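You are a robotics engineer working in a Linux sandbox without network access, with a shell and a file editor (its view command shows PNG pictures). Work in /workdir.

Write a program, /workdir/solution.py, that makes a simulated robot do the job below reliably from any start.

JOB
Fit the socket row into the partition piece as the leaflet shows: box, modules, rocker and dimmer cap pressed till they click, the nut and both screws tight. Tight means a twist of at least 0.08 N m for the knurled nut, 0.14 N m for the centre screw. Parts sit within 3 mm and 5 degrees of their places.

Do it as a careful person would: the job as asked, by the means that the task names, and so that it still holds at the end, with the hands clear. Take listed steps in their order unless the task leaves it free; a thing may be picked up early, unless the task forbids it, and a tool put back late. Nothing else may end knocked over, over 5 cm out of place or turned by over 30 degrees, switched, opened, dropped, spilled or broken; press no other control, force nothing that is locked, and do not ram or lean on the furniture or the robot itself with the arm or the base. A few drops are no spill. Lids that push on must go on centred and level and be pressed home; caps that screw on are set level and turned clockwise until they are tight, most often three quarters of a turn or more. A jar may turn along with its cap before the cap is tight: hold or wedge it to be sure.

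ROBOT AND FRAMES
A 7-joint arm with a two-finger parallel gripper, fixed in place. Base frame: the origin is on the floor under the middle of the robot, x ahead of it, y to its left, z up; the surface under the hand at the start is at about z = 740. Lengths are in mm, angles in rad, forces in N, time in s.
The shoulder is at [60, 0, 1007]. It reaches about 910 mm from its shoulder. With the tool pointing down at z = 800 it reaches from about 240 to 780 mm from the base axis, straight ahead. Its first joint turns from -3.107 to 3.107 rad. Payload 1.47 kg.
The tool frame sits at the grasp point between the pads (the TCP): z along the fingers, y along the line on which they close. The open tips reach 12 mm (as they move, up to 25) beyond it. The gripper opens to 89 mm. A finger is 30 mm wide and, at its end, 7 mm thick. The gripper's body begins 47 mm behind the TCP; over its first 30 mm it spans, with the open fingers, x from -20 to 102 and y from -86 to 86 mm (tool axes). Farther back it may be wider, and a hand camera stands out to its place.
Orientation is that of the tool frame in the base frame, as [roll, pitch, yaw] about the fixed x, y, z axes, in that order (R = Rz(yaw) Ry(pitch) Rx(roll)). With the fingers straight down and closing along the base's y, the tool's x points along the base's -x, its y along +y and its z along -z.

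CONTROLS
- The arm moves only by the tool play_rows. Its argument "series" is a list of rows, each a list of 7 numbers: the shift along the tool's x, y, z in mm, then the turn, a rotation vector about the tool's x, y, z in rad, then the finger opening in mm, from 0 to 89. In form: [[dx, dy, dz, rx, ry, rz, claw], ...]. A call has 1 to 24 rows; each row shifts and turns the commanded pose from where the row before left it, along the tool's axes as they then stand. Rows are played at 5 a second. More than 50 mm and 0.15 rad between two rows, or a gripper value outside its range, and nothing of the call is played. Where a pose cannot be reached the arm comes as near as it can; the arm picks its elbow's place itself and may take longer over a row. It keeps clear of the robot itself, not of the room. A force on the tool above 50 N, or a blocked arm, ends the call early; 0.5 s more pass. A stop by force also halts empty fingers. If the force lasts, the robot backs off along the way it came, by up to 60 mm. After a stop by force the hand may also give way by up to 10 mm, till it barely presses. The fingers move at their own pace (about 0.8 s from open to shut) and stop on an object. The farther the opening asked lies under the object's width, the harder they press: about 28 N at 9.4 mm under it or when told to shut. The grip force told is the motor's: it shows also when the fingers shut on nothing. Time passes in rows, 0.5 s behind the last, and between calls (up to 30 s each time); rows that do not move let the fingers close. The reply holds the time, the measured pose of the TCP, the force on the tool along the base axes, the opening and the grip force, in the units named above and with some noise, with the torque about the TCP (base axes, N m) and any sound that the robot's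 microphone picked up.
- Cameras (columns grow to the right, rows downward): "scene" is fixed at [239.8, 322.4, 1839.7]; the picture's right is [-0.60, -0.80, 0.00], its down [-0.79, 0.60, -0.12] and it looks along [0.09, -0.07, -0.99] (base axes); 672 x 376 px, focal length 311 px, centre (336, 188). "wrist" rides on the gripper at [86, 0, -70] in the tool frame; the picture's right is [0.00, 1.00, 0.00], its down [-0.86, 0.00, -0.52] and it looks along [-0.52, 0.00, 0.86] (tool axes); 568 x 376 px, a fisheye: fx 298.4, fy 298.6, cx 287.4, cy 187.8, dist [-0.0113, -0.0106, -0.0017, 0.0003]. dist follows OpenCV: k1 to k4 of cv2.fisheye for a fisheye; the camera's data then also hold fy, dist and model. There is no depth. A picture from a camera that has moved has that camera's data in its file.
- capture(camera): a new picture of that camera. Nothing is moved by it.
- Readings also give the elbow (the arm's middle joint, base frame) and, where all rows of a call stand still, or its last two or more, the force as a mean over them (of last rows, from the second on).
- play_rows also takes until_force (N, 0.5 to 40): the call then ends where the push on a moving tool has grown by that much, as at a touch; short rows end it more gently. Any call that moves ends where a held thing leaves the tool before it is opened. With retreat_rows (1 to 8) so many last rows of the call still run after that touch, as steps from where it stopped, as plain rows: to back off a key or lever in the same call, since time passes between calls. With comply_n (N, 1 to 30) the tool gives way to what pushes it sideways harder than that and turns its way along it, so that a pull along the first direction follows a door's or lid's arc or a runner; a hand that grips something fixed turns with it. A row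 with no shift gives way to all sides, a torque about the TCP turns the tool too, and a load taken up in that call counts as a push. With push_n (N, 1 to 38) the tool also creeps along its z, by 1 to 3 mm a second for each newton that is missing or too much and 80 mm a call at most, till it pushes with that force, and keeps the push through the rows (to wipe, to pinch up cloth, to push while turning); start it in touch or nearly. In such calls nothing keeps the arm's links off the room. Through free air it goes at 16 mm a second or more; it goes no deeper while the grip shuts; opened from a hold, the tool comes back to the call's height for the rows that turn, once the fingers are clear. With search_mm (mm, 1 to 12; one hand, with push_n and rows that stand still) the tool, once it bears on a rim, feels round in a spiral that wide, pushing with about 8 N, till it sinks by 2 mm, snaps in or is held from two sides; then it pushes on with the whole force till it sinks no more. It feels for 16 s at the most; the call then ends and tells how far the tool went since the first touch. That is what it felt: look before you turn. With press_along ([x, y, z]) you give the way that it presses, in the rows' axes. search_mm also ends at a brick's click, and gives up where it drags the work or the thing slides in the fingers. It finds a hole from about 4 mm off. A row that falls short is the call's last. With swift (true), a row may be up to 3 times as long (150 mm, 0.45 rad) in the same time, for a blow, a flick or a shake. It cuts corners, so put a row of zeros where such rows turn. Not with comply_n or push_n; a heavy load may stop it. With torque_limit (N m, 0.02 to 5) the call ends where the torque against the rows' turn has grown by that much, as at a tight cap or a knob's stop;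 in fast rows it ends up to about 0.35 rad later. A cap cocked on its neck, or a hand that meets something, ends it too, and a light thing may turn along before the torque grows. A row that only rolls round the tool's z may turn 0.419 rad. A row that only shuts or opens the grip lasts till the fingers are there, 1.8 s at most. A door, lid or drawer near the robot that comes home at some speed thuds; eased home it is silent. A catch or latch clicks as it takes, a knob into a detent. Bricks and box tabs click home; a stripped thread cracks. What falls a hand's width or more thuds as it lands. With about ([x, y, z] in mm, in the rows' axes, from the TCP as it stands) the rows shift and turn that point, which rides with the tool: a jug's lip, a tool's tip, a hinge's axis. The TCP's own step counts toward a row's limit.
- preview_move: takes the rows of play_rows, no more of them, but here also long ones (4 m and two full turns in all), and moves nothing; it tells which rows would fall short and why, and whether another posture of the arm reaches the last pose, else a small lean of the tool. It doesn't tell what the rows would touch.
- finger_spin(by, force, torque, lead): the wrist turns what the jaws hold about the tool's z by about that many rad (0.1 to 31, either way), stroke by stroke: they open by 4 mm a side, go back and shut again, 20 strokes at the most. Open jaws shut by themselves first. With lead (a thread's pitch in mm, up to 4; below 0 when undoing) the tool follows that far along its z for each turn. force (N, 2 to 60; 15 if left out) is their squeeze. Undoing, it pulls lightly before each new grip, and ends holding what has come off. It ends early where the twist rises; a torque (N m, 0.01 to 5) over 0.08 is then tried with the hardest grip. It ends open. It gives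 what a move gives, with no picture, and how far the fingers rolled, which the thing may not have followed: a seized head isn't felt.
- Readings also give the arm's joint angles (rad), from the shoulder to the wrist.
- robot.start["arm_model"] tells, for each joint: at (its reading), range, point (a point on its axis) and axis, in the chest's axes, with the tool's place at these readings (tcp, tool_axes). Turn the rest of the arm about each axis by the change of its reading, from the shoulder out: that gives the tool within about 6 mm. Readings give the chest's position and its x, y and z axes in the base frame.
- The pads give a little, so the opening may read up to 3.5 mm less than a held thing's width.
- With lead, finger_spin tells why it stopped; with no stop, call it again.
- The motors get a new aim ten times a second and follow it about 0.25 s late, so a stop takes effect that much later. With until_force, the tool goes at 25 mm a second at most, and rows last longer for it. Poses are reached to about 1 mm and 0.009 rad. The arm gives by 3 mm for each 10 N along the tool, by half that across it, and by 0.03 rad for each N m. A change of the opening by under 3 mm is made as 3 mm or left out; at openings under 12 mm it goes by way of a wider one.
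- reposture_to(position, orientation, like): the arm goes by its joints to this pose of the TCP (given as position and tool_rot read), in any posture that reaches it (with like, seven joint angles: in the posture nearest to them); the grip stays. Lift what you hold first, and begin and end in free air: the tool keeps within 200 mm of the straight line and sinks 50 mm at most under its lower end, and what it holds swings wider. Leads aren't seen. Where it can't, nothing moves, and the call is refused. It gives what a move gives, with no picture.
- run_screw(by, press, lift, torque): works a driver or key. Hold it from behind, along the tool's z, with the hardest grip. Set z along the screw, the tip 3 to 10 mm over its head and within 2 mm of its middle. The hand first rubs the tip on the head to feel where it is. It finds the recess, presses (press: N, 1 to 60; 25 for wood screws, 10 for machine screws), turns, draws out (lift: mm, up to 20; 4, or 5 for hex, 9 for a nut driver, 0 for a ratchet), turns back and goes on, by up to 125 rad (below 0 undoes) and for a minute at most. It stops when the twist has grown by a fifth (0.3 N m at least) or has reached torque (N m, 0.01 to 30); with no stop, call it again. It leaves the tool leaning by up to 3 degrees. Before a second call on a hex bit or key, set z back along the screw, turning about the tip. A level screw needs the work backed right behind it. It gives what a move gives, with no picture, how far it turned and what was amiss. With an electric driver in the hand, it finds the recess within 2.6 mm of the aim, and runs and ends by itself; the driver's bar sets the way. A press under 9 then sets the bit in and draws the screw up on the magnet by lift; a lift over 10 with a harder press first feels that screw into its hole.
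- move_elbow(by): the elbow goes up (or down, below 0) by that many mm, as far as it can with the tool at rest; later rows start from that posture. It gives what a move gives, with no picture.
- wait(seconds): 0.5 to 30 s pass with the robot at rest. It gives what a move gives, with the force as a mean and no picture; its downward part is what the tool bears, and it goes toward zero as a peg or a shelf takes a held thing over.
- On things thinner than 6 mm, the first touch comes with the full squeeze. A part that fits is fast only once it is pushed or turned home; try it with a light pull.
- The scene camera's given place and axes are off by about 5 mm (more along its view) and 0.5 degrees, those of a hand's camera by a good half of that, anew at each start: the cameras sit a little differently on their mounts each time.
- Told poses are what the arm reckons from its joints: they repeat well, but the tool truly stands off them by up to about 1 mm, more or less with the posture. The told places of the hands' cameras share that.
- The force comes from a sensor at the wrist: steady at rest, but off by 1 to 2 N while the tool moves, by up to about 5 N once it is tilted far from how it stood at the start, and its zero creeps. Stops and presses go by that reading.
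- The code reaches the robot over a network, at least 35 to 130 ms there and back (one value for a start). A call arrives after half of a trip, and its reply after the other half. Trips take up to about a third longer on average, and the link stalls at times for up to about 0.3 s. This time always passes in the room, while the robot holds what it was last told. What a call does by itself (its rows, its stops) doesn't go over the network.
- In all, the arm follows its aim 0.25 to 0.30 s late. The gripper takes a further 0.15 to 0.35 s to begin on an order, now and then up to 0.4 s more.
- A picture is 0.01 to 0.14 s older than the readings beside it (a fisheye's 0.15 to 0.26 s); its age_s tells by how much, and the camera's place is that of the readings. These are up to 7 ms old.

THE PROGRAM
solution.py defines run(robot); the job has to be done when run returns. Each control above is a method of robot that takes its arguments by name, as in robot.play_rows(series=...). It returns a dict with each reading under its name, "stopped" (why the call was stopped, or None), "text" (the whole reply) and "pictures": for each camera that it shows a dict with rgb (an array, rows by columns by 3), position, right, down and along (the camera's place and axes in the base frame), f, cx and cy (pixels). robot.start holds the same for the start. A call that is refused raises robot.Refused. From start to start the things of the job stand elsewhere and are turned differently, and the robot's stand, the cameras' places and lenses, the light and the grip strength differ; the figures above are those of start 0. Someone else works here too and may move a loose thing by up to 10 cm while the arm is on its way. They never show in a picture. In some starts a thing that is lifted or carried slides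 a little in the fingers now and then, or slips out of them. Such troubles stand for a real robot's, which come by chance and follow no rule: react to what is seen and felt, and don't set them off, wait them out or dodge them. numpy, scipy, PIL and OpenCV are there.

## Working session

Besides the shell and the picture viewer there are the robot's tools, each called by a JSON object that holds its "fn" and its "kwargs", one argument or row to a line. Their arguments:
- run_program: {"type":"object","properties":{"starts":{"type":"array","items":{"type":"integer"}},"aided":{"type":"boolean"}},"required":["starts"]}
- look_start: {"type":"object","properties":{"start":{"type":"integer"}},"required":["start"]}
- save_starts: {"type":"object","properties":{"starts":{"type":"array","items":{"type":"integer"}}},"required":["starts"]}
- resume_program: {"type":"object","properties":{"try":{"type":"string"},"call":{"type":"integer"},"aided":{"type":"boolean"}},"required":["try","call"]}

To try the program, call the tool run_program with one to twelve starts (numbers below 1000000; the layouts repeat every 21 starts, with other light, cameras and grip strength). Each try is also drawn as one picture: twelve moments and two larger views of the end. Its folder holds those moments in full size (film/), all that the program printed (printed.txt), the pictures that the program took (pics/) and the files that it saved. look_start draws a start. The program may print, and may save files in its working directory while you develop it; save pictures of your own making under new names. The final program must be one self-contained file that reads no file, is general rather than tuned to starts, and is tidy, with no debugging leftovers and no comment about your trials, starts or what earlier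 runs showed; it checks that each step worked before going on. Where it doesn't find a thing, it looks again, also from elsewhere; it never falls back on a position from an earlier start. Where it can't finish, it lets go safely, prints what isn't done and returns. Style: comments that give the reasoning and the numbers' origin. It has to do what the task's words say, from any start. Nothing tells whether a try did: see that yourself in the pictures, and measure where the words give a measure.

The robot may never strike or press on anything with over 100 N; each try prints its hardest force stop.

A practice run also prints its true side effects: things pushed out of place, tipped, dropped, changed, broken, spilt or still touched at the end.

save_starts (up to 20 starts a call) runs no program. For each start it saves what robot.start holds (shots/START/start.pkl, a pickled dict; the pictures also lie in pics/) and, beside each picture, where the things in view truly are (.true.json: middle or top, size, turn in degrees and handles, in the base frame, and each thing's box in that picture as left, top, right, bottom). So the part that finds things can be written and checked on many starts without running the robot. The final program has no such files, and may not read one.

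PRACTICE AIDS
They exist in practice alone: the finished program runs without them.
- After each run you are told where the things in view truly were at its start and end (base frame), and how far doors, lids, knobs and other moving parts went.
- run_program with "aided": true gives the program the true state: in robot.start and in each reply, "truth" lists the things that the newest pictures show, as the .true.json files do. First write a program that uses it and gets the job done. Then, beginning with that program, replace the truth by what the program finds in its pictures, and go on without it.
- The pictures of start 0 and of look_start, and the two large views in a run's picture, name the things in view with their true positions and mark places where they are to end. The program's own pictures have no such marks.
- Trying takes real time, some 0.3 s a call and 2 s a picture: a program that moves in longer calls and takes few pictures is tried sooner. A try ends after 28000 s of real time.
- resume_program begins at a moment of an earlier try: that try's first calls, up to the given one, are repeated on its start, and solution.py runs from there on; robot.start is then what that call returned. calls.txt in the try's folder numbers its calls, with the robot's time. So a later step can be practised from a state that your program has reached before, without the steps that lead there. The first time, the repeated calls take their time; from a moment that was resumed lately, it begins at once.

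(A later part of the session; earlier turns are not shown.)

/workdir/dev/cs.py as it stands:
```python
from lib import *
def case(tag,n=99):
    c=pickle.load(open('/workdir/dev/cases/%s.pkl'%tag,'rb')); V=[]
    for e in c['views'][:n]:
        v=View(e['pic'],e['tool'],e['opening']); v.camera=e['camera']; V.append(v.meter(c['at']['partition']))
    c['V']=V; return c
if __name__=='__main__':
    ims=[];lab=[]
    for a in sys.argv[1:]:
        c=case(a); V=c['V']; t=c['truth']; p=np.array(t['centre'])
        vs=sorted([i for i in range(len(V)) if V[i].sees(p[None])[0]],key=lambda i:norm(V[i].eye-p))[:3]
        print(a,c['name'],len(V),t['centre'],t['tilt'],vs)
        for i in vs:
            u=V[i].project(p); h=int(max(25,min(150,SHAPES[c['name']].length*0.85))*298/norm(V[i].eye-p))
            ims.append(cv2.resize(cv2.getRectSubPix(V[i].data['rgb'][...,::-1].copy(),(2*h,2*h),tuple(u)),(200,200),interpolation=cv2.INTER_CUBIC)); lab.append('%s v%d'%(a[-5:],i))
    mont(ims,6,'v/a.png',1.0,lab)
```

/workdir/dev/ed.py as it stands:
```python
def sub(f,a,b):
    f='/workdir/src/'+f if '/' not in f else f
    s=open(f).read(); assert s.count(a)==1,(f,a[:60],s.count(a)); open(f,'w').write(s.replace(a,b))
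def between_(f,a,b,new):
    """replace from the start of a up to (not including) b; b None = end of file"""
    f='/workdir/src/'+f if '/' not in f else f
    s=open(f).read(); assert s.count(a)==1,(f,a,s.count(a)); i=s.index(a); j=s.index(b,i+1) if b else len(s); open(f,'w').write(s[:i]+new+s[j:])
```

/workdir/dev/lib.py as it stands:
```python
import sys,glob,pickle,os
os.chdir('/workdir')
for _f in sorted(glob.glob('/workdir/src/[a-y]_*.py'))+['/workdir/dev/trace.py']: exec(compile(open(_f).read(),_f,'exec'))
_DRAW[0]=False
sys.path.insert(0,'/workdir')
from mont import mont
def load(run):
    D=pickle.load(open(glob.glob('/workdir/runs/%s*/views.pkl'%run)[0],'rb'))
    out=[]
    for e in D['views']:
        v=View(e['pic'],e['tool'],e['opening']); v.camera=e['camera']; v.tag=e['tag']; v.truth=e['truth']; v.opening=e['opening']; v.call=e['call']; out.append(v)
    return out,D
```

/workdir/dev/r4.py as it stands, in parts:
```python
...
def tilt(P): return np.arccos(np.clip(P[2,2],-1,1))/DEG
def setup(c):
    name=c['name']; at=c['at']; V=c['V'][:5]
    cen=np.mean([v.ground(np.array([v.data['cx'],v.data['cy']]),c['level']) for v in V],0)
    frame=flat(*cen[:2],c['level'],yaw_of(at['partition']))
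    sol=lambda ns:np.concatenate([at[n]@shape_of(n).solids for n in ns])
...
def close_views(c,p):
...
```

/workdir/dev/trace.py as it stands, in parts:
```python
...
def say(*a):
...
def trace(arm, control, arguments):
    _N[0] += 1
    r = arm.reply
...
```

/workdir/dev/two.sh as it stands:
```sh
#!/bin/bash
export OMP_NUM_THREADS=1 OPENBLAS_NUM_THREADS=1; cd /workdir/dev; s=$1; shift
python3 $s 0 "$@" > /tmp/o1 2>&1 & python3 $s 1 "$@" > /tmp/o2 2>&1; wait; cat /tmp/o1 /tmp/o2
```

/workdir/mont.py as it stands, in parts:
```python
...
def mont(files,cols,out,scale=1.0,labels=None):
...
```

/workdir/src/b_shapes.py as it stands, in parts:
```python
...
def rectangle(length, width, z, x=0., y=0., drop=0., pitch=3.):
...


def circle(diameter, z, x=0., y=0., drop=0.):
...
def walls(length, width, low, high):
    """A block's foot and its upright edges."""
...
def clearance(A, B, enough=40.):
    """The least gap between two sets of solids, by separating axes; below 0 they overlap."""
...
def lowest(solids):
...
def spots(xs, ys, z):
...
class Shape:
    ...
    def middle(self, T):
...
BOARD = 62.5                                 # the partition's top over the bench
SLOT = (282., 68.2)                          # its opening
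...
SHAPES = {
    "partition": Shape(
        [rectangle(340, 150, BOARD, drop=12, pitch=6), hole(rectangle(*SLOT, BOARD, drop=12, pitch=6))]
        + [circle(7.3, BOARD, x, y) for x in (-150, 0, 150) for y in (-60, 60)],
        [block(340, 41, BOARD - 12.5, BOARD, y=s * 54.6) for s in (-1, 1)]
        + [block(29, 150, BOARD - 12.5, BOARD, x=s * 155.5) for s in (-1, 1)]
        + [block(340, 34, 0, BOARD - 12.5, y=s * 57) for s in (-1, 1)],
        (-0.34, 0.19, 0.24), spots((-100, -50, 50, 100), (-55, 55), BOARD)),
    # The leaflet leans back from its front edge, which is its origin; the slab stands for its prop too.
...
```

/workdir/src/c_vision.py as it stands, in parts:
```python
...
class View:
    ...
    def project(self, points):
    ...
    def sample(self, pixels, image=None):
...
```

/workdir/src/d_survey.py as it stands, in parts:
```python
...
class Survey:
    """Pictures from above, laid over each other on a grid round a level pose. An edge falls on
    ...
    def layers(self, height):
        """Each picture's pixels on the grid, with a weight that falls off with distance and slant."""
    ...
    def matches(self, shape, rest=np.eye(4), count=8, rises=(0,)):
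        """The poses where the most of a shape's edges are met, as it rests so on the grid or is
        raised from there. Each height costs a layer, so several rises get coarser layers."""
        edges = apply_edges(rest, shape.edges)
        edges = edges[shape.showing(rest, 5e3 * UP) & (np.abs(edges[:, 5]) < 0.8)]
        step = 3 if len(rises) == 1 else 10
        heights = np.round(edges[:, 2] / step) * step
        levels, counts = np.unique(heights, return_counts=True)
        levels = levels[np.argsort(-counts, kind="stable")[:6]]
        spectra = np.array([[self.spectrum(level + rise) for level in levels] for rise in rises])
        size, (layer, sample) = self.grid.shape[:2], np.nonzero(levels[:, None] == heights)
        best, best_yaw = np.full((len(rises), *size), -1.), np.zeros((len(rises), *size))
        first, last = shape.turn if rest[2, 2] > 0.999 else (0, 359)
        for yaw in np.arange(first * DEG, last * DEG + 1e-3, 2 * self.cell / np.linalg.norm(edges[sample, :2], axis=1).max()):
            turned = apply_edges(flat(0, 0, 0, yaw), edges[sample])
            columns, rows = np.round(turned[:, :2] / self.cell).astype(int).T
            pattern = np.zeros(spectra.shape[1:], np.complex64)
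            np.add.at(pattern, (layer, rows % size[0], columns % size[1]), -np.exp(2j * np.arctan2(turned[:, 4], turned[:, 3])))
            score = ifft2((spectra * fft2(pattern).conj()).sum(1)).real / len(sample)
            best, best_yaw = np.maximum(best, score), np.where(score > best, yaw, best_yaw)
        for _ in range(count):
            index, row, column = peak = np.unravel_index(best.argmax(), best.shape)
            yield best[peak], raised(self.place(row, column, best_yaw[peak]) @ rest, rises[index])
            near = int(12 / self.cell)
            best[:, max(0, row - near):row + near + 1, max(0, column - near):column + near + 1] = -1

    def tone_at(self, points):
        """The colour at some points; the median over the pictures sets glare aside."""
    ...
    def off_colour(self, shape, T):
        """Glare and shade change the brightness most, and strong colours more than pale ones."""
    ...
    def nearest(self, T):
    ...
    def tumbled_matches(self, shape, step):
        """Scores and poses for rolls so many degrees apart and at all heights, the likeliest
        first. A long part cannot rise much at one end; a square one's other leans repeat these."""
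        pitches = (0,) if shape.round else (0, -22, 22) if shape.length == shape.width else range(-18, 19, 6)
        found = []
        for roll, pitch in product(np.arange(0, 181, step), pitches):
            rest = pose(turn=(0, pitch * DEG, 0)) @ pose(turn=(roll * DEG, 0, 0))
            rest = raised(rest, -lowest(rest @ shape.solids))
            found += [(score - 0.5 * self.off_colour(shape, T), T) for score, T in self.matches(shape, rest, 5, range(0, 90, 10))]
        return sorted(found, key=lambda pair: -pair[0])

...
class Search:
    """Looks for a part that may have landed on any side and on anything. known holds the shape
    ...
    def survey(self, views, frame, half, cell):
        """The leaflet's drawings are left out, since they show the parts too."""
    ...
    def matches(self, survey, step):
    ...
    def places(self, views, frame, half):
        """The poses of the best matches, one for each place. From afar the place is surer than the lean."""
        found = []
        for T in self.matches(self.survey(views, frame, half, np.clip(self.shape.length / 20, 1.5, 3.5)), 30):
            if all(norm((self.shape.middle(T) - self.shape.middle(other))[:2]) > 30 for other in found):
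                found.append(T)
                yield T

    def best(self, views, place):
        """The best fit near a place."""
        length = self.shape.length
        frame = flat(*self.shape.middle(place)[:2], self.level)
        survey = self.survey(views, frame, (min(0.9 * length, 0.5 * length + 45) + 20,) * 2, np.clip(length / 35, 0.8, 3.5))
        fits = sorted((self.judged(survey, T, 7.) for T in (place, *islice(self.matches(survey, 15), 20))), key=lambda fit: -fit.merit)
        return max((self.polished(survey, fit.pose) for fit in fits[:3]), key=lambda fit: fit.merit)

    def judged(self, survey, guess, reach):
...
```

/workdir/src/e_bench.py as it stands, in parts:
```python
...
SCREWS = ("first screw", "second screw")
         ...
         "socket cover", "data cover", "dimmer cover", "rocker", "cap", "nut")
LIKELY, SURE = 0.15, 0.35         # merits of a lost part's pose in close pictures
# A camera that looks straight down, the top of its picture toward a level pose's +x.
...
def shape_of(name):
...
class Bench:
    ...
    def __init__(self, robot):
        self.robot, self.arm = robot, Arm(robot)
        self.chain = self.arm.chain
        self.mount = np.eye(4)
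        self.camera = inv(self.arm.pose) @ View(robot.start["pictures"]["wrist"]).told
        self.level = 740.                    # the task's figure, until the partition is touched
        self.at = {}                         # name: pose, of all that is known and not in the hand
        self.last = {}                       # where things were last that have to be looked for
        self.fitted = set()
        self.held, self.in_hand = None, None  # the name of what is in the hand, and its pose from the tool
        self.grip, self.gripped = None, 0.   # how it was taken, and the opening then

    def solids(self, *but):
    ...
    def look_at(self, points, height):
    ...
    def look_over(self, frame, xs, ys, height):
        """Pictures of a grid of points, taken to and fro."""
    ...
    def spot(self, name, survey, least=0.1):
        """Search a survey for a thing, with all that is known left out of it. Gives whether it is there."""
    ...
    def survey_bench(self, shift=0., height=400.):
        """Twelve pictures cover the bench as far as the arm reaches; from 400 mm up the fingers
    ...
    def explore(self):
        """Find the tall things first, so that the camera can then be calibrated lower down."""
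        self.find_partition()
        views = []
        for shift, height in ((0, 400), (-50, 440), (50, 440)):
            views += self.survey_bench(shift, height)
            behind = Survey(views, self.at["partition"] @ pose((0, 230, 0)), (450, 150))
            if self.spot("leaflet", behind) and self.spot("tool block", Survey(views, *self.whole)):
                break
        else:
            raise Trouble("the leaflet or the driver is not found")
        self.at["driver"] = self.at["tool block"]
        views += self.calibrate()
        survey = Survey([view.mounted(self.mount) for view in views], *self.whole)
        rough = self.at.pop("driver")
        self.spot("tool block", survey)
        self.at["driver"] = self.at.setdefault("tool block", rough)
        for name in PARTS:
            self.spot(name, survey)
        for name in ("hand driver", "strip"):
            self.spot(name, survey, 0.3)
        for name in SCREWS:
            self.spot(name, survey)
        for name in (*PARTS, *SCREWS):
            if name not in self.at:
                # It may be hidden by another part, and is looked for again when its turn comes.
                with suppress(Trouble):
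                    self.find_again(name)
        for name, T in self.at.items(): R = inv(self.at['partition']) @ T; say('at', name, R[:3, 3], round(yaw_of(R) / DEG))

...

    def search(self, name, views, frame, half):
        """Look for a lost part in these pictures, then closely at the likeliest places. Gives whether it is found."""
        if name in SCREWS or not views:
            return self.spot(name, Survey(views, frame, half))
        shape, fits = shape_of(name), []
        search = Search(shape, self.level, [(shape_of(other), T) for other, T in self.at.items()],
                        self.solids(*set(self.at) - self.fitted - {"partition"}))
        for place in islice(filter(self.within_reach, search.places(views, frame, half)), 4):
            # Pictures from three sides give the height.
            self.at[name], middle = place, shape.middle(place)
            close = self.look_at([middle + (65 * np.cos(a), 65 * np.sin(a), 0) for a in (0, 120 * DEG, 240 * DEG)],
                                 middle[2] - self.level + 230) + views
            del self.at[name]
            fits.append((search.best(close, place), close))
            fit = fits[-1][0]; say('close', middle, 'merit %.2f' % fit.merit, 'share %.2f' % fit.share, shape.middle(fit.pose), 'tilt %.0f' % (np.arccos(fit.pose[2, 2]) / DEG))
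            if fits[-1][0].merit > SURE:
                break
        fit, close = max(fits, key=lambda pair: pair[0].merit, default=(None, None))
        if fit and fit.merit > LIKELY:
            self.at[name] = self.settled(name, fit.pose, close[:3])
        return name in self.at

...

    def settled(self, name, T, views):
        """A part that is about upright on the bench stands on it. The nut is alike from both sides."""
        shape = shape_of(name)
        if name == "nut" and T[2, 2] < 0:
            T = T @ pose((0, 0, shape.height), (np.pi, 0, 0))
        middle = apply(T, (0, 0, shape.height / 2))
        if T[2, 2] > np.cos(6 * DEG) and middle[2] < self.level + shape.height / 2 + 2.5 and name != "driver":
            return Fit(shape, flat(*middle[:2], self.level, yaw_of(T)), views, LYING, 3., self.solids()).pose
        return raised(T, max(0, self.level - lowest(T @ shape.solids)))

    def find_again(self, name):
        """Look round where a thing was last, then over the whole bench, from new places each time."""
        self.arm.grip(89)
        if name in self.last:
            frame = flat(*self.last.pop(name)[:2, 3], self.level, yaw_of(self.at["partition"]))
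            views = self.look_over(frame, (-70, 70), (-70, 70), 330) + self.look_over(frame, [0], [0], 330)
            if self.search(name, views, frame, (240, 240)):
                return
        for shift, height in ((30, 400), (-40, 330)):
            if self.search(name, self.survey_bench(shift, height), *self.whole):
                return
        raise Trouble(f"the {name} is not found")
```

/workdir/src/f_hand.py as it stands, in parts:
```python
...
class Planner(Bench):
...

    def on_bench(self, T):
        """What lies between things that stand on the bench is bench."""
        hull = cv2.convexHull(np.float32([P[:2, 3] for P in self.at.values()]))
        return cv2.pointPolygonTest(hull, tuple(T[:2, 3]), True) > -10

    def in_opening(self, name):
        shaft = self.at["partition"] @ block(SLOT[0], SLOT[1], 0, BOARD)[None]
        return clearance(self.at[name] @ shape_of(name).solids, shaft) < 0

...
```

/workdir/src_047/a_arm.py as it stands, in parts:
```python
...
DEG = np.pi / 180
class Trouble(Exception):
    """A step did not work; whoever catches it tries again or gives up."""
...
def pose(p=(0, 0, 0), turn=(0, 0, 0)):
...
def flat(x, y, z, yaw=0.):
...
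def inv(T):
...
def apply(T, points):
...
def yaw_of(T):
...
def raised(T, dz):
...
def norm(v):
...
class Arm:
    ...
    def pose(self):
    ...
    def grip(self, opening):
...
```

```bash
cd /workdir && cat > /tmp/s.py <<'EOF'
import glob,re
for f in sorted(glob.glob('/workdir/runs/04[3-8]*/trace.txt')):
    L=open(f,errors='ignore').read().split('\n'); name=None; out=[]
    for i,l in enumerate(L):
        m=re.search(r'capture \d+ (.*)',l)
        if m and m.group(1)!='None': name=m.group(1)
        if l.startswith('searched'):
            F=re.search(r'F (\[.*?\])',L[i-1]); 
            out.append('%s %.0f->%.1f %s'%(name,float(L[i-2].split()[1]),float(l.split()[1]),F.group(1) if F else ''))
    if out: print(f.split('/')[3],'; '.join(out))
EOF
python3 /tmp/s.py; cat /tmp/o1 /tmp/o2
```

```text
044_start23 box 40->0.5 [5.0, -8.2, 4.5]; box 40->0.4 [-5.5, -0.4, 17.7]
044_start32 box 40->0.7 [0.9, 0.4, 3.3]; box 40->0.6 [-4.8, -4.2, 10.5]; socket cover 5->0.2 [-1.8, -0.7, 0.8]; data cover 4->-0.6 [-1.6, -1.2, 0.9]; rocker 4->0.6 [-2.9, -1.4, 1.5]
044_start33 box 41->0.8 [-1.3, -0.9, 5.3]; switch module 3->2.5 [3.0, 2.9, 4.2]; data cover 5->-0.8 [-0.5, 1.0, 0.7]; rocker 3->-0.5 [-0.7, -1.4, 1.9]
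044_start36 box 40->0.5 [-0.1, 0.8, 6.5]
044_start39 box 29->0.6 [-3.7, -5.6, 4.7]; box 42->1.5 [0.3, -0.5, 0.4]; rocker 3->2.9 [-0.9, -1.3, 7.4]; rocker 3->2.5 [0.5, -1.0, 1.8]; rocker 3->3.2 [-0.6, -4.2, 6.7]; rocker 3->-0.3 [-1.1, -0.2, 8.5]
045_start42 socket cover 4->0.1 [2.8, 0.3, 6.9]; rocker 4->1.3 [-1.4, 7.0, 5.8]; dimmer cover 5->0.0 [0.2, 0.0, 0.4]
045_start44 power module 5->3.6 [1.0, 2.0, 5.5]; power module 4->3.5 [0.6, 0.7, 6.1]; power module 4->3.5 [0.2, 2.0, 7.0]; power module 4->3.6 [1.4, 1.2, 4.7]; power module 4->3.4 [0.4, -0.9, 6.8]; power module 4->3.3 [-2.1, -1.6, 7.2]; power module 4->3.6 [-0.3, 2.4, 6.4]; power module 4->3.3 [-1.4, 1.6, 7.7]; power module 3->3.2 [0.7, 0.5, 5.6]; rocker 3->-0.4 [3.0, -0.3, 4.8]; rocker 3->-1.0 [-5.6, 7.7, 10.2]; dimmer cover 5->3.2 [-7.3, -0.8, 5.3]
045_start46 box 40->0.4 [2.6, -0.7, 6.5]; rocker 5->1.2 [-0.3, -0.4, 1.5]
045_start47 socket cover 5->0.2 [-0.2, -0.3, 1.2]; data cover 5->-0.3 [-0.7, 0.1, 1.9]; rocker 4->-1.2 [0.3, 0.3, 1.5]; dimmer cover 5->0.3 [0.0, -0.5, 1.1]
045_start48 box 40->0.6 [-11.3, -2.2, 12.4]; data cover 5->-0.3 [1.3, 0.5, 1.2]; rocker 4->1.6 [2.7, 15.3, 8.0]
045_start50 box 40->0.7 [-2.2, -9.4, 4.6]
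045_start51 socket cover 5->0.0 [-0.1, 0.4, 1.1]; data cover 5->-0.6 [0.0, 0.4, 1.3]; rocker 5->1.7 [0.9, 0.5, 7.4]; dimmer cover 5->0.3 [0.0, 1.1, 1.8]
045_start52 box 40->1.3 [0.0, 0.2, 0.2]; socket cover 5->-0.1 [0.3, -0.5, 0.8]; data cover 5->0.1 [3.4, -13.3, 5.5]; rocker 5->0.9 [0.4, 0.7, 1.5]; dimmer cover 5->-0.3 [5.8, -5.2, 4.7]
045_start53 data cover 5->-0.3 [-0.4, -0.1, 0.6]; rocker 4->1.1 [-0.9, -1.4, 9.6]
046_start46 box 40->0.6 [6.5, -3.8, 4.8]
046_start52 box 40->0.5 [-3.5, 2.5, 10.5]
047_start42 box 40->0.1 [0.6, 2.9, 4.3]; box 40->0.6 [0.4, 1.1, 5.9]
047_start44 box 40->0.6 [2.8, -0.2, 4.0]
047_start48 box 42->1.2 [2.9, -0.1, 4.0]
048_start42 box 40->1.0 [1.0, -1.2, 5.2]; rocker 6->0.7 [-0.1, 0.7, 0.0]; rocker 6->0.7 [0.3, 0.4, 0.4]; dimmer cover 7->7.2 [0.4, 1.4, -0.7]; dimmer cover 8->7.0 [0.2, 1.4, -0.5]; dimmer cover 8->6.9 [0.2, 0.9, -0.6]
048_start43 box 27->0.9 [-1.9, 0.6, 8.1]; socket cover 6->0.1 [-6.3, 3.9, 9.3]; data cover 4->-0.1 [0.1, -0.4, 0.7]; rocker 4->-1.0 [-0.4, -0.4, 0.5]
048_start46 box 41->0.2 [2.0, -1.8, 5.7]; frame 24->23.5 [5.2, 2.9, 8.7]; frame 21->20.6 [-0.9, 0.0, 1.2]; frame 21->20.1 [-3.1, 2.9, 7.6]
048_start50 data cover 5->0.3 [-0.4, -0.4, 1.4]; rocker 4->0.7 [-0.6, 1.1, 2.2]; dimmer cover 5->1.5 [0.5, -0.3, 1.1]
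048_start51 socket cover 5->0.1 [-0.1, 1.0, 1.5]; dimmer cover 6->6.8 [1.4, -4.5, 10.1]; dimmer cover 7->7.1 [1.4, 0.6, 4.3]; dimmer cover 7->6.8 [1.2, 1.3, 6.7]; dimmer cover 29->17.5 [-0.3, 0.8, 2.1]; dimmer cover 7->6.7 [0.8, 0.4, 3.4]; dimmer cover 7->6.4 [-1.9, 6.9, 10.0]; dimmer cover 29->17.5 [0.1, 1.3, 1.8]; dimmer cover 17->6.3 [0.2, 2.9, 8.9]; dimmer cover 7->6.4 [-2.2, -6.0, 9.2]; dimmer cover 29->17.6 [-0.2, 1.3, 2.3]; dimmer cover 7->6.6 [-2.4, 3.6, 11.4]; dimmer cover 7->6.4 [0.2, 1.6, 8.1]; dimmer cover 8->6.4 [-1.0, 1.7, 11.3]; dimmer cover 29->17.8 [-0.4, 1.4, 2.4]; dimmer cover 7->7.0 [-1.6, 1.0, 2.9]; dimmer cover 7->7.1 [-2.1, 1.4, 3.0]; dimmer cover 29->17.6 [-0.2, 1.1, 2.6]; dimmer cover 7->6.6 [-0.5, 3.2, 8.5]; dimmer cover 7->6.4 [-1.4, 2.4, 9.7]; dimmer cover 29->17.7 [-0.2, 1.1, 2.2]; dimmer cover 6->5.6 [2.3, 0.5, 8.4]; dimmer cover 6->4.9 [3.1, -3.3, 7.6]; dimmer cover 7->5.3 [4.4, -2.1, 8.0]; dimmer cover 27->15.5 [0.0, 1.0, 1.9]; dimmer cover 6->5.2 [-1.1, 1.2, 10.5]; dimmer cover 6->4.7 [0.5, -4.2, 11.4]; dimmer cover 27->15.6 [-0.2, 0.8, 2.5]; dimmer cover 15->5.4 [-0.5, 1.1, 3.4]; dimmer cover 5->4.8 [-7.0, -2.7, 8.1]
048_start52 box 40->0.8 [4.7, -8.8, 3.4]; box 40->0.1 [5.3, -9.1, 2.3]
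42_00 power mod 3/2 r0 c3 e0.9 m0.30 -0.18/2 16s 
42_02 switch mo 59/114 r3 c3 e19.9 m-0.11 -0.05/1 19s BAD
42_06 data cove 25/25 r0 c3 e2.1 m0.43 0.07/0 16s 
42_08 rocker 180/179 r0 c3 e1.5 m0.57 0.00/0 12s 
42_10 rocker 0/2 r0 c3 e2.5 m0.38 0.01/2 11s 
42_12 nut 15/15 r0 c3 e1.1 m0.38 -0.27/0 7s 
42_14 cap 180/179 r0 c3 e2.1 m0.40 -0.15/1 8s 
43_00 box 0/0 r0 c1 e1.2 m0.33 0.18/3 52s 
43_02 power mod 5/4 r0 c3 e0.8 m0.31 0.20/0 14s 
43_04 data modu 0/0 r0 c3 e0.6 m0.61 -0.16/0 14s 
43_08 frame 11/11 r0 c3 e0.8 m0.37 0.37/3 75s 
43_14 dimmer co 180/177 r0 c3 e1.4 m0.54 -0.02/0 13s 
42_01 switch mo 180/179 r0 c3 e1.2 m0.55 -0.16/0 17s 
42_05 frame 0/0 r0 c3 e1.0 m0.51 0.51/3 83s 
42_07 data cove 0/0 r0 c3 e1.1 m0.48 -0.14/1 13s 
42_09 rocker 90/90 r0 c3 e1.8 m0.45 -0.06/1 15s 
42_11 dimmer co 24/23 r0 c3 e1.6 m0.31 -0.07/2 15s 
42_13 cap 180/178 r0 c3 e1.3 m0.38 0.11/0 8s 
42_15 cap 86/84 r0 c3 e1.1 m0.33 0.02/0 11s 
43_01 box 34/106 r0 c3 e31.8 m0.22 0.37/3 49s BAD
43_03 data modu 32/31 r0 c3 e0.8 m0.44 0.04/0 15s 
43_05 dimmer mo 136/135 r0 c3 e0.3 m0.23 -0.21/0 19s 
43_09 socket co 0/0 r0 c3 e0.9 m0.43 0.20/0 13s 
```

```bash
cd /workdir && ls -la runs/048_start52/ | head -20; sed -n 80,95p runs/048_start52/calls.txt | cut -c1-300; cat > /tmp/s.py <<'EOF'
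import pickle,numpy as np
from scipy.spatial.transform import Rotation as R
np.set_printoptions(precision=3,suppress=True)
E=pickle.load(open('/workdir/runs/048_start52/views.pkl','rb'))['views']
for i in (20,21,22,23,24,25,26): print(i,E[i]['tool'][:3,3],R.from_matrix(E[i]['tool'][:3,:3]).as_euler('xyz'))
d=pickle.load(open('/workdir/runs/048_start52/state_trouble92.pkl','rb')) if 0 else None
EOF
python3 /tmp/s.py
```

```text
total 27380
drwxr-xr-x   4 agent agent     4096 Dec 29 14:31 .
drwxr-xr-x 103 agent agent     4096 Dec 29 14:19 ..
-rw-r--r--   1 agent agent     3090 Jan  1  1970 calls.txt
drwxr-xr-x   2 agent agent     4096 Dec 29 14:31 film
-rw-r--r--   1 agent agent  1798626 Jan  1  1970 film.png
-rw-r--r--   1 agent agent   192832 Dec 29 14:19 fit001_partition.jpg
-rw-r--r--   1 agent agent   168754 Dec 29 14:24 fit002_box.jpg
-rw-r--r--   1 agent agent   151832 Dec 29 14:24 fit003_box.jpg
-rw-r--r--   1 agent agent   158698 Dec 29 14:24 fit004_box.jpg
-rw-r--r--   1 agent agent   151765 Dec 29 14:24 fit005_partition.jpg
-rw-r--r--   1 agent agent   151455 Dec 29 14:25 fit006_box.jpg
-rw-r--r--   1 agent agent   150698 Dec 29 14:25 fit007_box.jpg
-rw-r--r--   1 agent agent   171597 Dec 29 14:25 fit008_box.jpg
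-rw-r--r--   1 agent agent   159232 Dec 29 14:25 fit009_box.jpg
-rw-r--r--   1 agent agent   157729 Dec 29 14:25 fit010_box.jpg
-rw-r--r--   1 agent agent   150094 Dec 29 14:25 fit011_partition.jpg
-rw-r--r--   1 agent agent   149681 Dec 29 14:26 fit012_box.jpg
-rw-r--r--   1 agent agent   149866 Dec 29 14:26 fit013_box.jpg
-rw-r--r--   1 agent agent   153038 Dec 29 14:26 fit014_box.jpg
80 137.7 s play_rows
81 139.8 s play_rows
82 159.4 s play_rows
83 160.5 s play_rows
84 161.6 s play_rows
85 162.6 s play_rows
86 163.5 s play_rows
87 163.6 s capture
88 164.9 s play_rows
89 166.2 s play_rows
90 167.4 s play_rows
91 169.1 s play_rows
92 171.8 s play_rows
93 173.6 s play_rows
94 177.8 s play_rows
95 178.8 s reposture_to
20 [ 353.9 -136.   875. ] [3.14  0.002 0.045]
21 [ 495.2 -110.1  894.3] [-3.136 -0.002  0.002]
22 [ 493.6 -109.4  803.4] [ 3.133 -0.03   0.04 ]
23 [ 495.1 -110.2  892.1] [ 3.14  -0.003  0.005]
24 [ 495.1 -109.8  892.4] [ 3.14  -0.002  0.005]
25 [ 494.8 -110.   894.5] [ 3.14  -0.001 -0.003]
26 [ 493.6 -109.2  802.7] [ 3.129 -0.031  0.007]
```

```bash
cd /workdir; cat /tmp/bash_jobs.1000/7bc23f250d9c/rc 2>/dev/null; ps aux | grep r4.py | head -3; tail -n +13 /tmp/o1; tail -n +12 /tmp/o2
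```

```text
agent    11027  0.0  0.0   7696  3196 ?        S    16:06   0:00 timeout 1500 dev/two.sh r4.py
agent    11028  0.0  0.1   5260  4224 ?        S    16:06   0:00 /bin/bash dev/two.sh r4.py
43_18 cap 86/91 r1 c3 e1.7 m0.40 0.27/0 15s BAD
46_01 switch mo 0/0 r0 c3 e1.3 m0.61 0.11/0 18s 
50_00 data modu 33/32 r0 c3 e0.8 m0.43 0.03/1 16s 
50_02 dimmer mo 3/2 r0 c3 e1.5 m0.48 -0.18/1 20s 
50_04 socket co 1/0 r0 c3 e0.8 m0.17 -0.15/1 15s 
50_08 rocker 0/4 r0 c3 e1.6 m0.42 0.28/0 17s 
50_10 cap 0/0 r0 c3 e0.6 m0.46 0.31/1 12s 
51_01 power mod 0/0 r0 c3 e1.2 m0.58 -0.03/1 16s 
51_03 frame 54/53 r0 c3 e0.7 m0.30 0.30/3 90s 
51_05 socket co 0/0 r0 c3 e1.8 m0.38 -0.01/0 14s 
43_13 rocker 0/4 r0 c3 e1.0 m0.43 0.24/0 13s 
43_15 nut 90/90 r0 c3 e0.4 m0.42 0.09/0 10s 
46_00 box 0/0 r0 c3 e1.8 m0.59 0.59/3 49s 
46_02 dimmer mo 49/47 r0 c3 e0.9 m0.28 -0.19/2 19s 
50_01 data modu 0/0 r0 c3 e1.4 m0.61 -0.09/3 18s 
50_03 dimmer mo 3/2 r0 c3 e0.6 m0.17 -0.01/0 20s 
50_07 data cove 2/1 r0 c3 e1.0 m0.23 0.17/0 16s 
50_09 nut 0/173 r0 c3 e1.8 m0.42 0.18/0 8s BAD
51_02 data modu 40/39 r0 c3 e0.8 m0.32 -0.00/0 16s 
51_04 frame 0/0 r0 c3 e1.6 m0.49 0.49/3 84s 
51_06 data cove 25/25 r0 c3 e1.2 m0.35 -0.07/2 13s 
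```

```bash
cd /workdir && sleep 60; tail -n 3 /tmp/o1; tail -n 3 /tmp/o2; cd dev && python3 cs.py 048_42_02 048_43_01
```

```text
51_01 power mod 0/0 r0 c3 e1.2 m0.58 -0.03/1 16s 
51_03 frame 54/53 r0 c3 e0.7 m0.30 0.30/3 90s 
51_05 socket co 0/0 r0 c3 e1.8 m0.38 -0.01/0 14s 
51_02 data modu 40/39 r0 c3 e0.8 m0.32 -0.00/0 16s 
51_04 frame 0/0 r0 c3 e1.6 m0.49 0.49/3 84s 
51_06 data cove 25/25 r0 c3 e1.2 m0.35 -0.07/2 13s 
048_42_02 switch module 32 [450.0, 193.0, 766.0] 59 [18, 17, 19]
048_43_01 box 23 [494.0, -10.0, 810.0] 34 [20, 21, 22]
```

View /workdir/v/a.png

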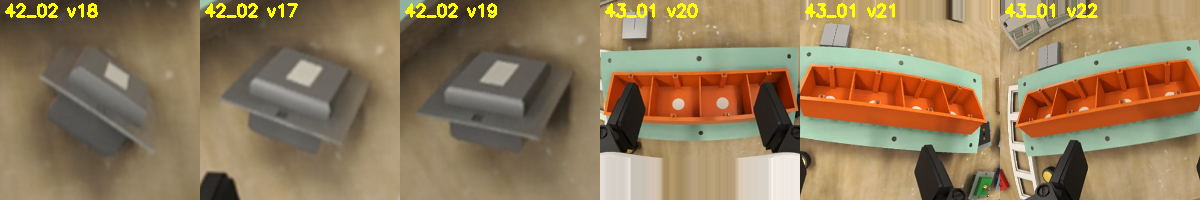

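```bash
cd /workdir/dev && cat > r5.py <<'EOF'
from r4 import *
for a in sys.argv[1:]:
    c=case(a,24); se,V,frame=setup(c); sh=SHAPES[c['name']]; t=c['truth']; p=np.array(t['centre']); C=close_views(c,p)
    S=se.survey(C+V,flat(*p[:2],c['level']),(83,83),2.)
    G=[pose(p)@flat(0,0,0,y*DEG)@pose(turn=(t['tilt']*DEG,0,0))@flat(0,0,-sh.height/2,q*DEG) for y in range(0,360,10) for q in (0,90)]
    f=max((se.judged(S,g,5.) for g in G),key=lambda f:f.merit)
    print(a,'truth merit %.2f share %.2f str %.2f n %d colour %.2f'%(f.merit,f.share,f.strength,f.count,S.off_colour(sh,f.pose)),sh.middle(f.pose)-p,tilt(f.pose),S.tone_at(apply(f.pose,sh.face)),[c['V'].index(v) for v in S.nearest(f.pose)],[v.wood for v in C])
    M=S.tumbled_matches(sh.tumbled,15)
    print([(i,round(s,2),round(tilt(P)),round(norm(sh.middle(P)-p))) for i,(s,P) in enumerate(M) if i<5 or (norm(sh.middle(P)-p)<10 and abs(tilt(P)-t['tilt'])<20)][:10])
EOF
python3 r5.py 048_42_02; tail -n 2 /tmp/o2
```

```text
048_42_02 truth merit 0.24 share 0.82 str 0.48 n 959 colour 0.15 [-0.51  0.35 -0.49] 58.47659579358618 [-0.09  0.23 -0.35] [18, 17, 4, 19] [array([160.94, 139.66, 102.53], dtype=float32), array([174.92, 151.23, 110.04], dtype=float32), array([154.18, 133.6 ,  97.63], dtype=float32)]
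[(0, np.float64(0.45), 60, 2), (1, np.float64(0.43), 90, 22), (2, np.float64(0.42), 90, 11), (3, np.float64(0.38), 62, 13), (4, np.float64(0.37), 90, 29), (20, np.float64(0.3), 75, 6), (40, np.float64(0.26), 60, 10), (78, np.float64(0.15), 45, 5), (120, np.float64(0.08), 49, 6)]
51_04 frame 0/0 r0 c3 e1.6 m0.49 0.49/3 84s 
51_06 data cove 25/25 r0 c3 e1.2 m0.35 -0.07/2 13s 
```

```bash
cd /workdir/dev && cat /tmp/bash_jobs.1000/7bc23f250d9c/rc; kill -- -$(cat /tmp/bash_jobs.1000/7bc23f250d9c/pid) 2>/dev/null; pkill -f r4.py; ls cases | tail -6; ls -la --time-style=full-iso cache/*048_5[12]* | tail -8; cat > /tmp/h.py <<'EOF'
import faulthandler,sys,runpy
faulthandler.dump_traceback_later(150,exit=True)
sys.path.insert(0,'/workdir/dev'); sys.argv=['r4.py']+sys.argv[1:]
runpy.run_path('/workdir/dev/r4.py',run_name='__main__')
EOF
export OMP_NUM_THREADS=1; (python3 /tmp/h.py 0 51_08 2>&1 | tail -12) & python3 /tmp/h.py 0 52_00 2>&1 | tail -12; wait
```

```text
0
048_51_07.pkl
048_51_08.pkl
048_51_09.pkl
048_51_10.pkl
048_51_11.pkl
048_52_00.pkl
-rw-r--r-- 1 agent agent  278 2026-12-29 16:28:55.851598586 +0000 cache/best_048_52_00.pkl
-rw-r--r-- 1 agent agent 1402 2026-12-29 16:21:20.949341862 +0000 cache/pl_048_51_01.pkl
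-rw-r--r-- 1 agent agent 1402 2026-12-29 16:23:03.705469542 +0000 cache/pl_048_51_02.pkl
-rw-r--r-- 1 agent agent 1402 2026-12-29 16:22:49.730269138 +0000 cache/pl_048_51_03.pkl
-rw-r--r-- 1 agent agent 1402 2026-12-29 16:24:09.115785706 +0000 cache/pl_048_51_04.pkl
-rw-r--r-- 1 agent agent 1242 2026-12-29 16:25:54.634202241 +0000 cache/pl_048_51_05.pkl
-rw-r--r-- 1 agent agent 1402 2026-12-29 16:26:56.397873631 +0000 cache/pl_048_51_06.pkl
-rw-r--r-- 1 agent agent 1402 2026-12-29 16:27:53.853278166 +0000 cache/pl_048_52_00.pkl
52_00 box 5/5 r0 c3 e2.1 m0.47 0.47/3 64s 
```

```bash
cd /workdir/dev && cat > r6.py <<'EOF'
from r4 import *
def variant(kind):
    def spectrum(self,height):
        if height not in self.spectra:
            total,weights=0,0.01
            for view,pixels,weight in self.layers(height):
                image=view.sample(pixels); K=25
                if kind=='log': image=150*np.log(image+30)
                if kind=='log9': image=150*np.log(image+30); K=9
                if kind=='k9': K=9
                slope=cv2.Sobel(image,-1,1,0,scale=1/8)+1j*cv2.Sobel(image,-1,0,1,scale=1/8)
                edge=(slope**2).mean(2)
                total,weights=total+weight*view.sample(pixels,view.new)*edge/(np.abs(edge)+K),weights+weight
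            self.spectra[height]=fft2((total/weights).astype(np.complex64))
        return self.spectra[height]
    Survey.spectrum=spectrum
for a in ['048_'+x for x in '42_02 43_18 50_03 50_04 43_05 42_11 46_02 42_15'.split()][int(sys.argv[1])::2]:
    c=case(a,5); se,V,frame=setup(c); sh=SHAPES[c['name']]; p=np.array(c['truth']['centre']); out=[]
    for kind in sys.argv[2:]:
        variant(kind); S=se.survey(V,frame,(240,240),np.clip(sh.length/20,1.5,3.5))
        M=[(s,norm((sh.middle(T)-p)[:2])) for s,T in S.tumbled_matches(sh.tumbled,30) if clearance(T@sh.solids,se.fixed)>-12]
        out.append('%s %.2f/%.2f'%(kind,max([s for s,d in M if d<20],default=0),max([s for s,d in M if d>45],default=0)))
    print(a,c['name'],*out,flush=True)
EOF
time ./two.sh r6.py plain log log9 k9
```

```text
048_42_02 switch module plain 0.00/0.40 log 0.00/0.43 log9 0.24/0.45 k9 0.25/0.43
048_50_03 dimmer module plain 0.52/0.20 log 0.51/0.23 log9 0.53/0.25 k9 0.54/0.24
048_43_05 dimmer module plain 0.50/0.15 log 0.52/0.15 log9 0.59/0.19 k9 0.57/0.20
048_46_02 dimmer module plain 0.29/0.28 log 0.28/0.29 log9 0.30/0.32 k9 0.31/0.32
048_43_18 cap plain 0.27/0.21 log 0.32/0.23 log9 0.35/0.24 k9 0.39/0.21
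048_50_04 socket cover plain 0.37/0.13 log 0.34/0.13 log9 0.39/0.18 k9 0.40/0.15
048_42_11 dimmer cover plain 0.59/0.51 log 0.58/0.49 log9 0.60/0.49 k9 0.61/0.50
048_42_15 cap plain 0.32/0.24 log 0.36/0.30 log9 0.42/0.35 k9 0.38/0.31
real	1m44.661s
user	3m15.772s
sys	0m1.398s
```

```bash
cd /workdir/dev && cat > /tmp/x.py <<'EOF'
import sys; sys.path.insert(0,'/workdir/dev')
from r4 import *
c=case('048_42_02',5); se,V,frame=setup(c); p=np.array(c['truth']['centre']); print((inv(frame)@pose(p))[:3,3],(inv(c['at']['partition'])@pose(p))[:3,3])
ims=[]
for v in V:
    im=v.data['rgb'][...,::-1].copy(); cv2.circle(im,tuple(int(k) for k in v.project(p)),45,(0,0,255),1); ims.append(im)
mont(ims,3,'v/a.png',0.7)
EOF
python3 /tmp/x.py
```

```text
[14.88  7.51 26.4 ] [  73.1  -140.04   26.4 ]
```

View /workdir/v/a.png

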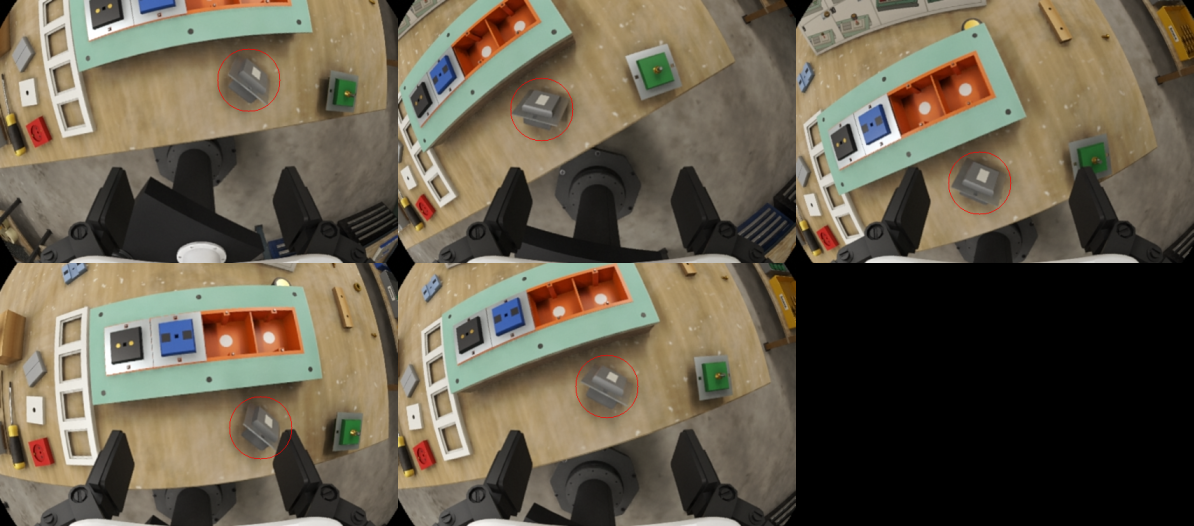

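```bash
cd /workdir/dev && cat > /tmp/x.py <<'EOF'
import sys; sys.path.insert(0,'/workdir/dev')
from r4 import *
c=case('048_42_02',5); se,V,frame=setup(c); p=np.array(c['truth']['centre']); sh=SHAPES[c['name']].tumbled; W=inv(c['at']['partition'])
S=se.survey(V,frame,(240,240),3.5)
rest=pose(turn=(60*DEG,0,0)); rest=raised(rest,-lowest(rest@sh.solids))
for s,T in S.matches(sh,rest,14,range(0,90,10)): print('%.2f %.2f'%(s,S.off_colour(sh,T)),apply(W,sh.middle(T)).round(), '%.0f'%clearance(T@sh.solids,se.fixed))
print([('%.2f'%s,apply(W,sh.middle(T)).round().tolist(),round(tilt(T))) for s,T in S.tumbled_matches(sh,30)[:6]])
for cell in (2.5,2):
  S=se.survey(V,frame,(240,240),cell)
  print(cell,[('%.2f'%s,apply(W,sh.middle(T)).round().tolist()) for s,T in S.matches(sh,rest,14,range(0,90,10)) if norm(sh.middle(T)-p)<20],'%.2f'%next(S.matches(sh,rest,14,range(0,90,10)))[0])
EOF
python3 /tmp/x.py
```

```text
0.56 0.52 [-42. -82.  37.] -18
0.55 0.54 [-84. -82.  37.] -18
0.55 0.56 [-59. -82.  37.] -18
0.54 0.52 [-28. -82.  37.] -18
0.53 0.51 [-14. -82.  37.] -18
0.52 0.52 [-98. -82.  37.] -18
0.52 0.51 [  4. -82.  37.] -18
0.49 0.32 [-38. -95.  37.] -7
0.48 0.54 [-112.  -82.   37.] -18
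0.47 0.50 [-24. -99.  67.] 4
0.47 0.39 [-21. -95.  37.] -7
0.47 0.52 [ 18. -82.  37.] -18
0.47 0.17 [  72. -138.   27.] 21
0.47 0.32 [-59. -95.  37.] -7
[('0.40', [-63.0, -242.0, 105.0], 118), ('0.39', [-81.0, -266.0, 65.0], 118), ('0.37', [-24.0, -71.0, 115.0], 90), ('0.37', [-91.0, -280.0, 45.0], 118), ('0.36', [-10.0, -71.0, 115.0], 90), ('0.36', [-17.0, -71.0, 116.0], 90)]
2.5 [('0.51', [70.0, -138.0, 27.0]), ('0.41', [59.0, -154.0, 27.0]), ('0.39', [66.0, -139.0, 27.0])] 0.51
2 [('0.50', [72.0, -138.0, 27.0]), ('0.41', [68.0, -141.0, 27.0])] 0.50
```

```bash
cd /workdir && cat > /tmp/e.py <<'EOF'
import sys; sys.path.insert(0,'/workdir/dev')
from ed import *
sub('b_shapes.py','''spots((-100, -50, 50, 100), (-55, 55), BOARD)),''','''spots((-100, -50, 50, 100), (-55, 55), BOARD),
        [rectangle(340, 150, BOARD - 12.5, pitch=6), rectangle(*SLOT, BOARD - 12.5, pitch=6), walls(340, 148, 0, BOARD - 12.5)]),''')
sub('d_survey.py','near = int(12 / self.cell)','near = int(max(12, shape.width / 3 * (len(rises) > 1)) / self.cell)')
sub('d_survey.py','self.matches(shape, rest, 5, range','self.matches(shape, rest, 10, range')
sub('d_survey.py','np.clip(self.shape.length / 20, 1.5, 3.5)','np.clip(self.shape.length / 25, 1.5, 3.5)')
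sub('d_survey.py','''        fits = sorted((self.judged(survey, T, 7.) for T in (place, *islice(self.matches(survey, 15), 20))), key=lambda fit: -fit.merit)
''','''        guesses = [place, *islice(self.matches(survey, 15), 20)]
        fits = sorted((self.judged(survey, T, 7.) for T in guesses), key=lambda fit: -fit.merit)
''')
between_('e_bench.py','    def search(self, name','    def settled','''    def on_bench(self, T, margin=10.):
        """What lies between the things that were found at first is bench."""
        return self.outline is None or cv2.pointPolygonTest(self.outline, tuple(T[:2, 3]), True) > -margin

    def sightings(self, name, views, frame, half):
        """Look for a lost part in these pictures, then closely at the likeliest places. Gives the merit and pose found at each."""
        shape = shape_of(name)
        search = Search(shape, self.level, [(shape_of(other), T) for other, T in self.at.items()],
                        self.solids(*set(self.at) - self.fitted - {"partition"}))
        for place in islice((T for T in search.places(views, frame, half) if self.on_bench(T, 110)), 4):
            # Pictures from three sides give the height.
            self.at[name], middle = place, shape.middle(place)
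            close = self.look_at(middle + 65 * np.array([(1, 0, 0), (-0.5, 0.87, 0), (-0.5, -0.87, 0)]), middle[2] - self.level + 230)
            del self.at[name]
            fit = search.best(close + views, place)
            say('close', middle, 'merit %.2f' % fit.merit, 'share %.2f' % fit.share, shape.middle(fit.pose), 'tilt %.0f' % (np.arccos(fit.pose[2, 2]) / DEG))
            yield fit.merit, self.settled(name, fit.pose, close or views)
            if fit.merit > SURE:
                return

''')
between_('e_bench.py','    def find_again',None,'''    def areas(self, last):
        """Pictures, middle and half sizes of ever wider searches, each with the merit that ends the search."""
        if last is not None:
            frame = flat(*last[:2, 3], self.level, yaw_of(self.at["partition"]))
            yield self.look_over(frame, (-70, 70), (-70, 70), 330) + self.look_over(frame, [0], [0], 330), frame, (240, 240), 0.22
        yield self.survey_bench(30, 400), *self.whole, 0.15
        yield self.survey_bench(-40, 330), *self.whole, 0.1

    def find_again(self, name):
        """Look round where a thing was last, then over the whole bench, from new places each time."""
        self.arm.grip(89)
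        found = [(0, None)]
        for views, frame, half, enough in self.areas(self.last.pop(name, None)):
            if name in SCREWS:
                if self.spot(name, Survey(views, frame, half)):
                    return
            elif views:
                found += self.sightings(name, views, frame, half)
                merit, T = max(found, key=lambda sighting: sighting[0])
                if merit > enough:
                    self.at[name] = T
                    return
        raise Trouble(f"the {name} is not found")
''')
sub('e_bench.py','LIKELY, SURE = 0.15, 0.35         # merits of a lost part\'s pose in close pictures','SURE = 0.35       # in close pictures a lost part\'s true pose has a merit of 0.15 to 0.6, a false one seldom over 0.2')
sub('e_bench.py','''        self.fitted = set()
''','''        self.fitted, self.outline = set(), None
''')
sub('e_bench.py','''        for name, T in self.at.items(): R =''','''        self.outline = cv2.convexHull(np.float32([T[:2, 3] for T in self.at.values()]))
        for name, T in self.at.items(): R =''')
between_('f_hand.py','    def on_bench','    def in_opening','')
sub('e_bench.py','''        middle = apply(T, (0, 0, shape.height / 2))
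        if T[2, 2] > np.cos(6''','''        middle = shape.middle(T)
        if T[2, 2] > np.cos(6''')
EOF
python3 /tmp/e.py; cd dev; rm cache/pl_048_42_02* cache/pl_048_46_02* cache/pl_048_43_18* cache/pl_048_42_11* cache/pl_048_50_03* cache/pl_048_43_01*; time ./two.sh r4.py 42_02 46_02 43_18 42_11 50_03 43_01
```

```text
42_02 switch mo 59/58 r0 c3 e0.8 m0.24 -0.00/1 27s 
43_01 box 34/105 r0 c3 e39.0 m0.20 0.36/3 71s BAD
46_02 dimmer mo 49/47 r0 c3 e0.9 m0.28 -0.17/2 19s 
42_11 dimmer co 24/23 r0 c3 e1.6 m0.30 -0.07/1 18s 
43_18 cap 86/91 r3 c3 e1.7 m0.40 -0.30/2 15s BAD
50_03 dimmer mo 3/2 r0 c3 e0.6 m0.17 -0.00/0 20s 
real	4m36.820s
user	7m27.997s
sys	0m1.583s
```

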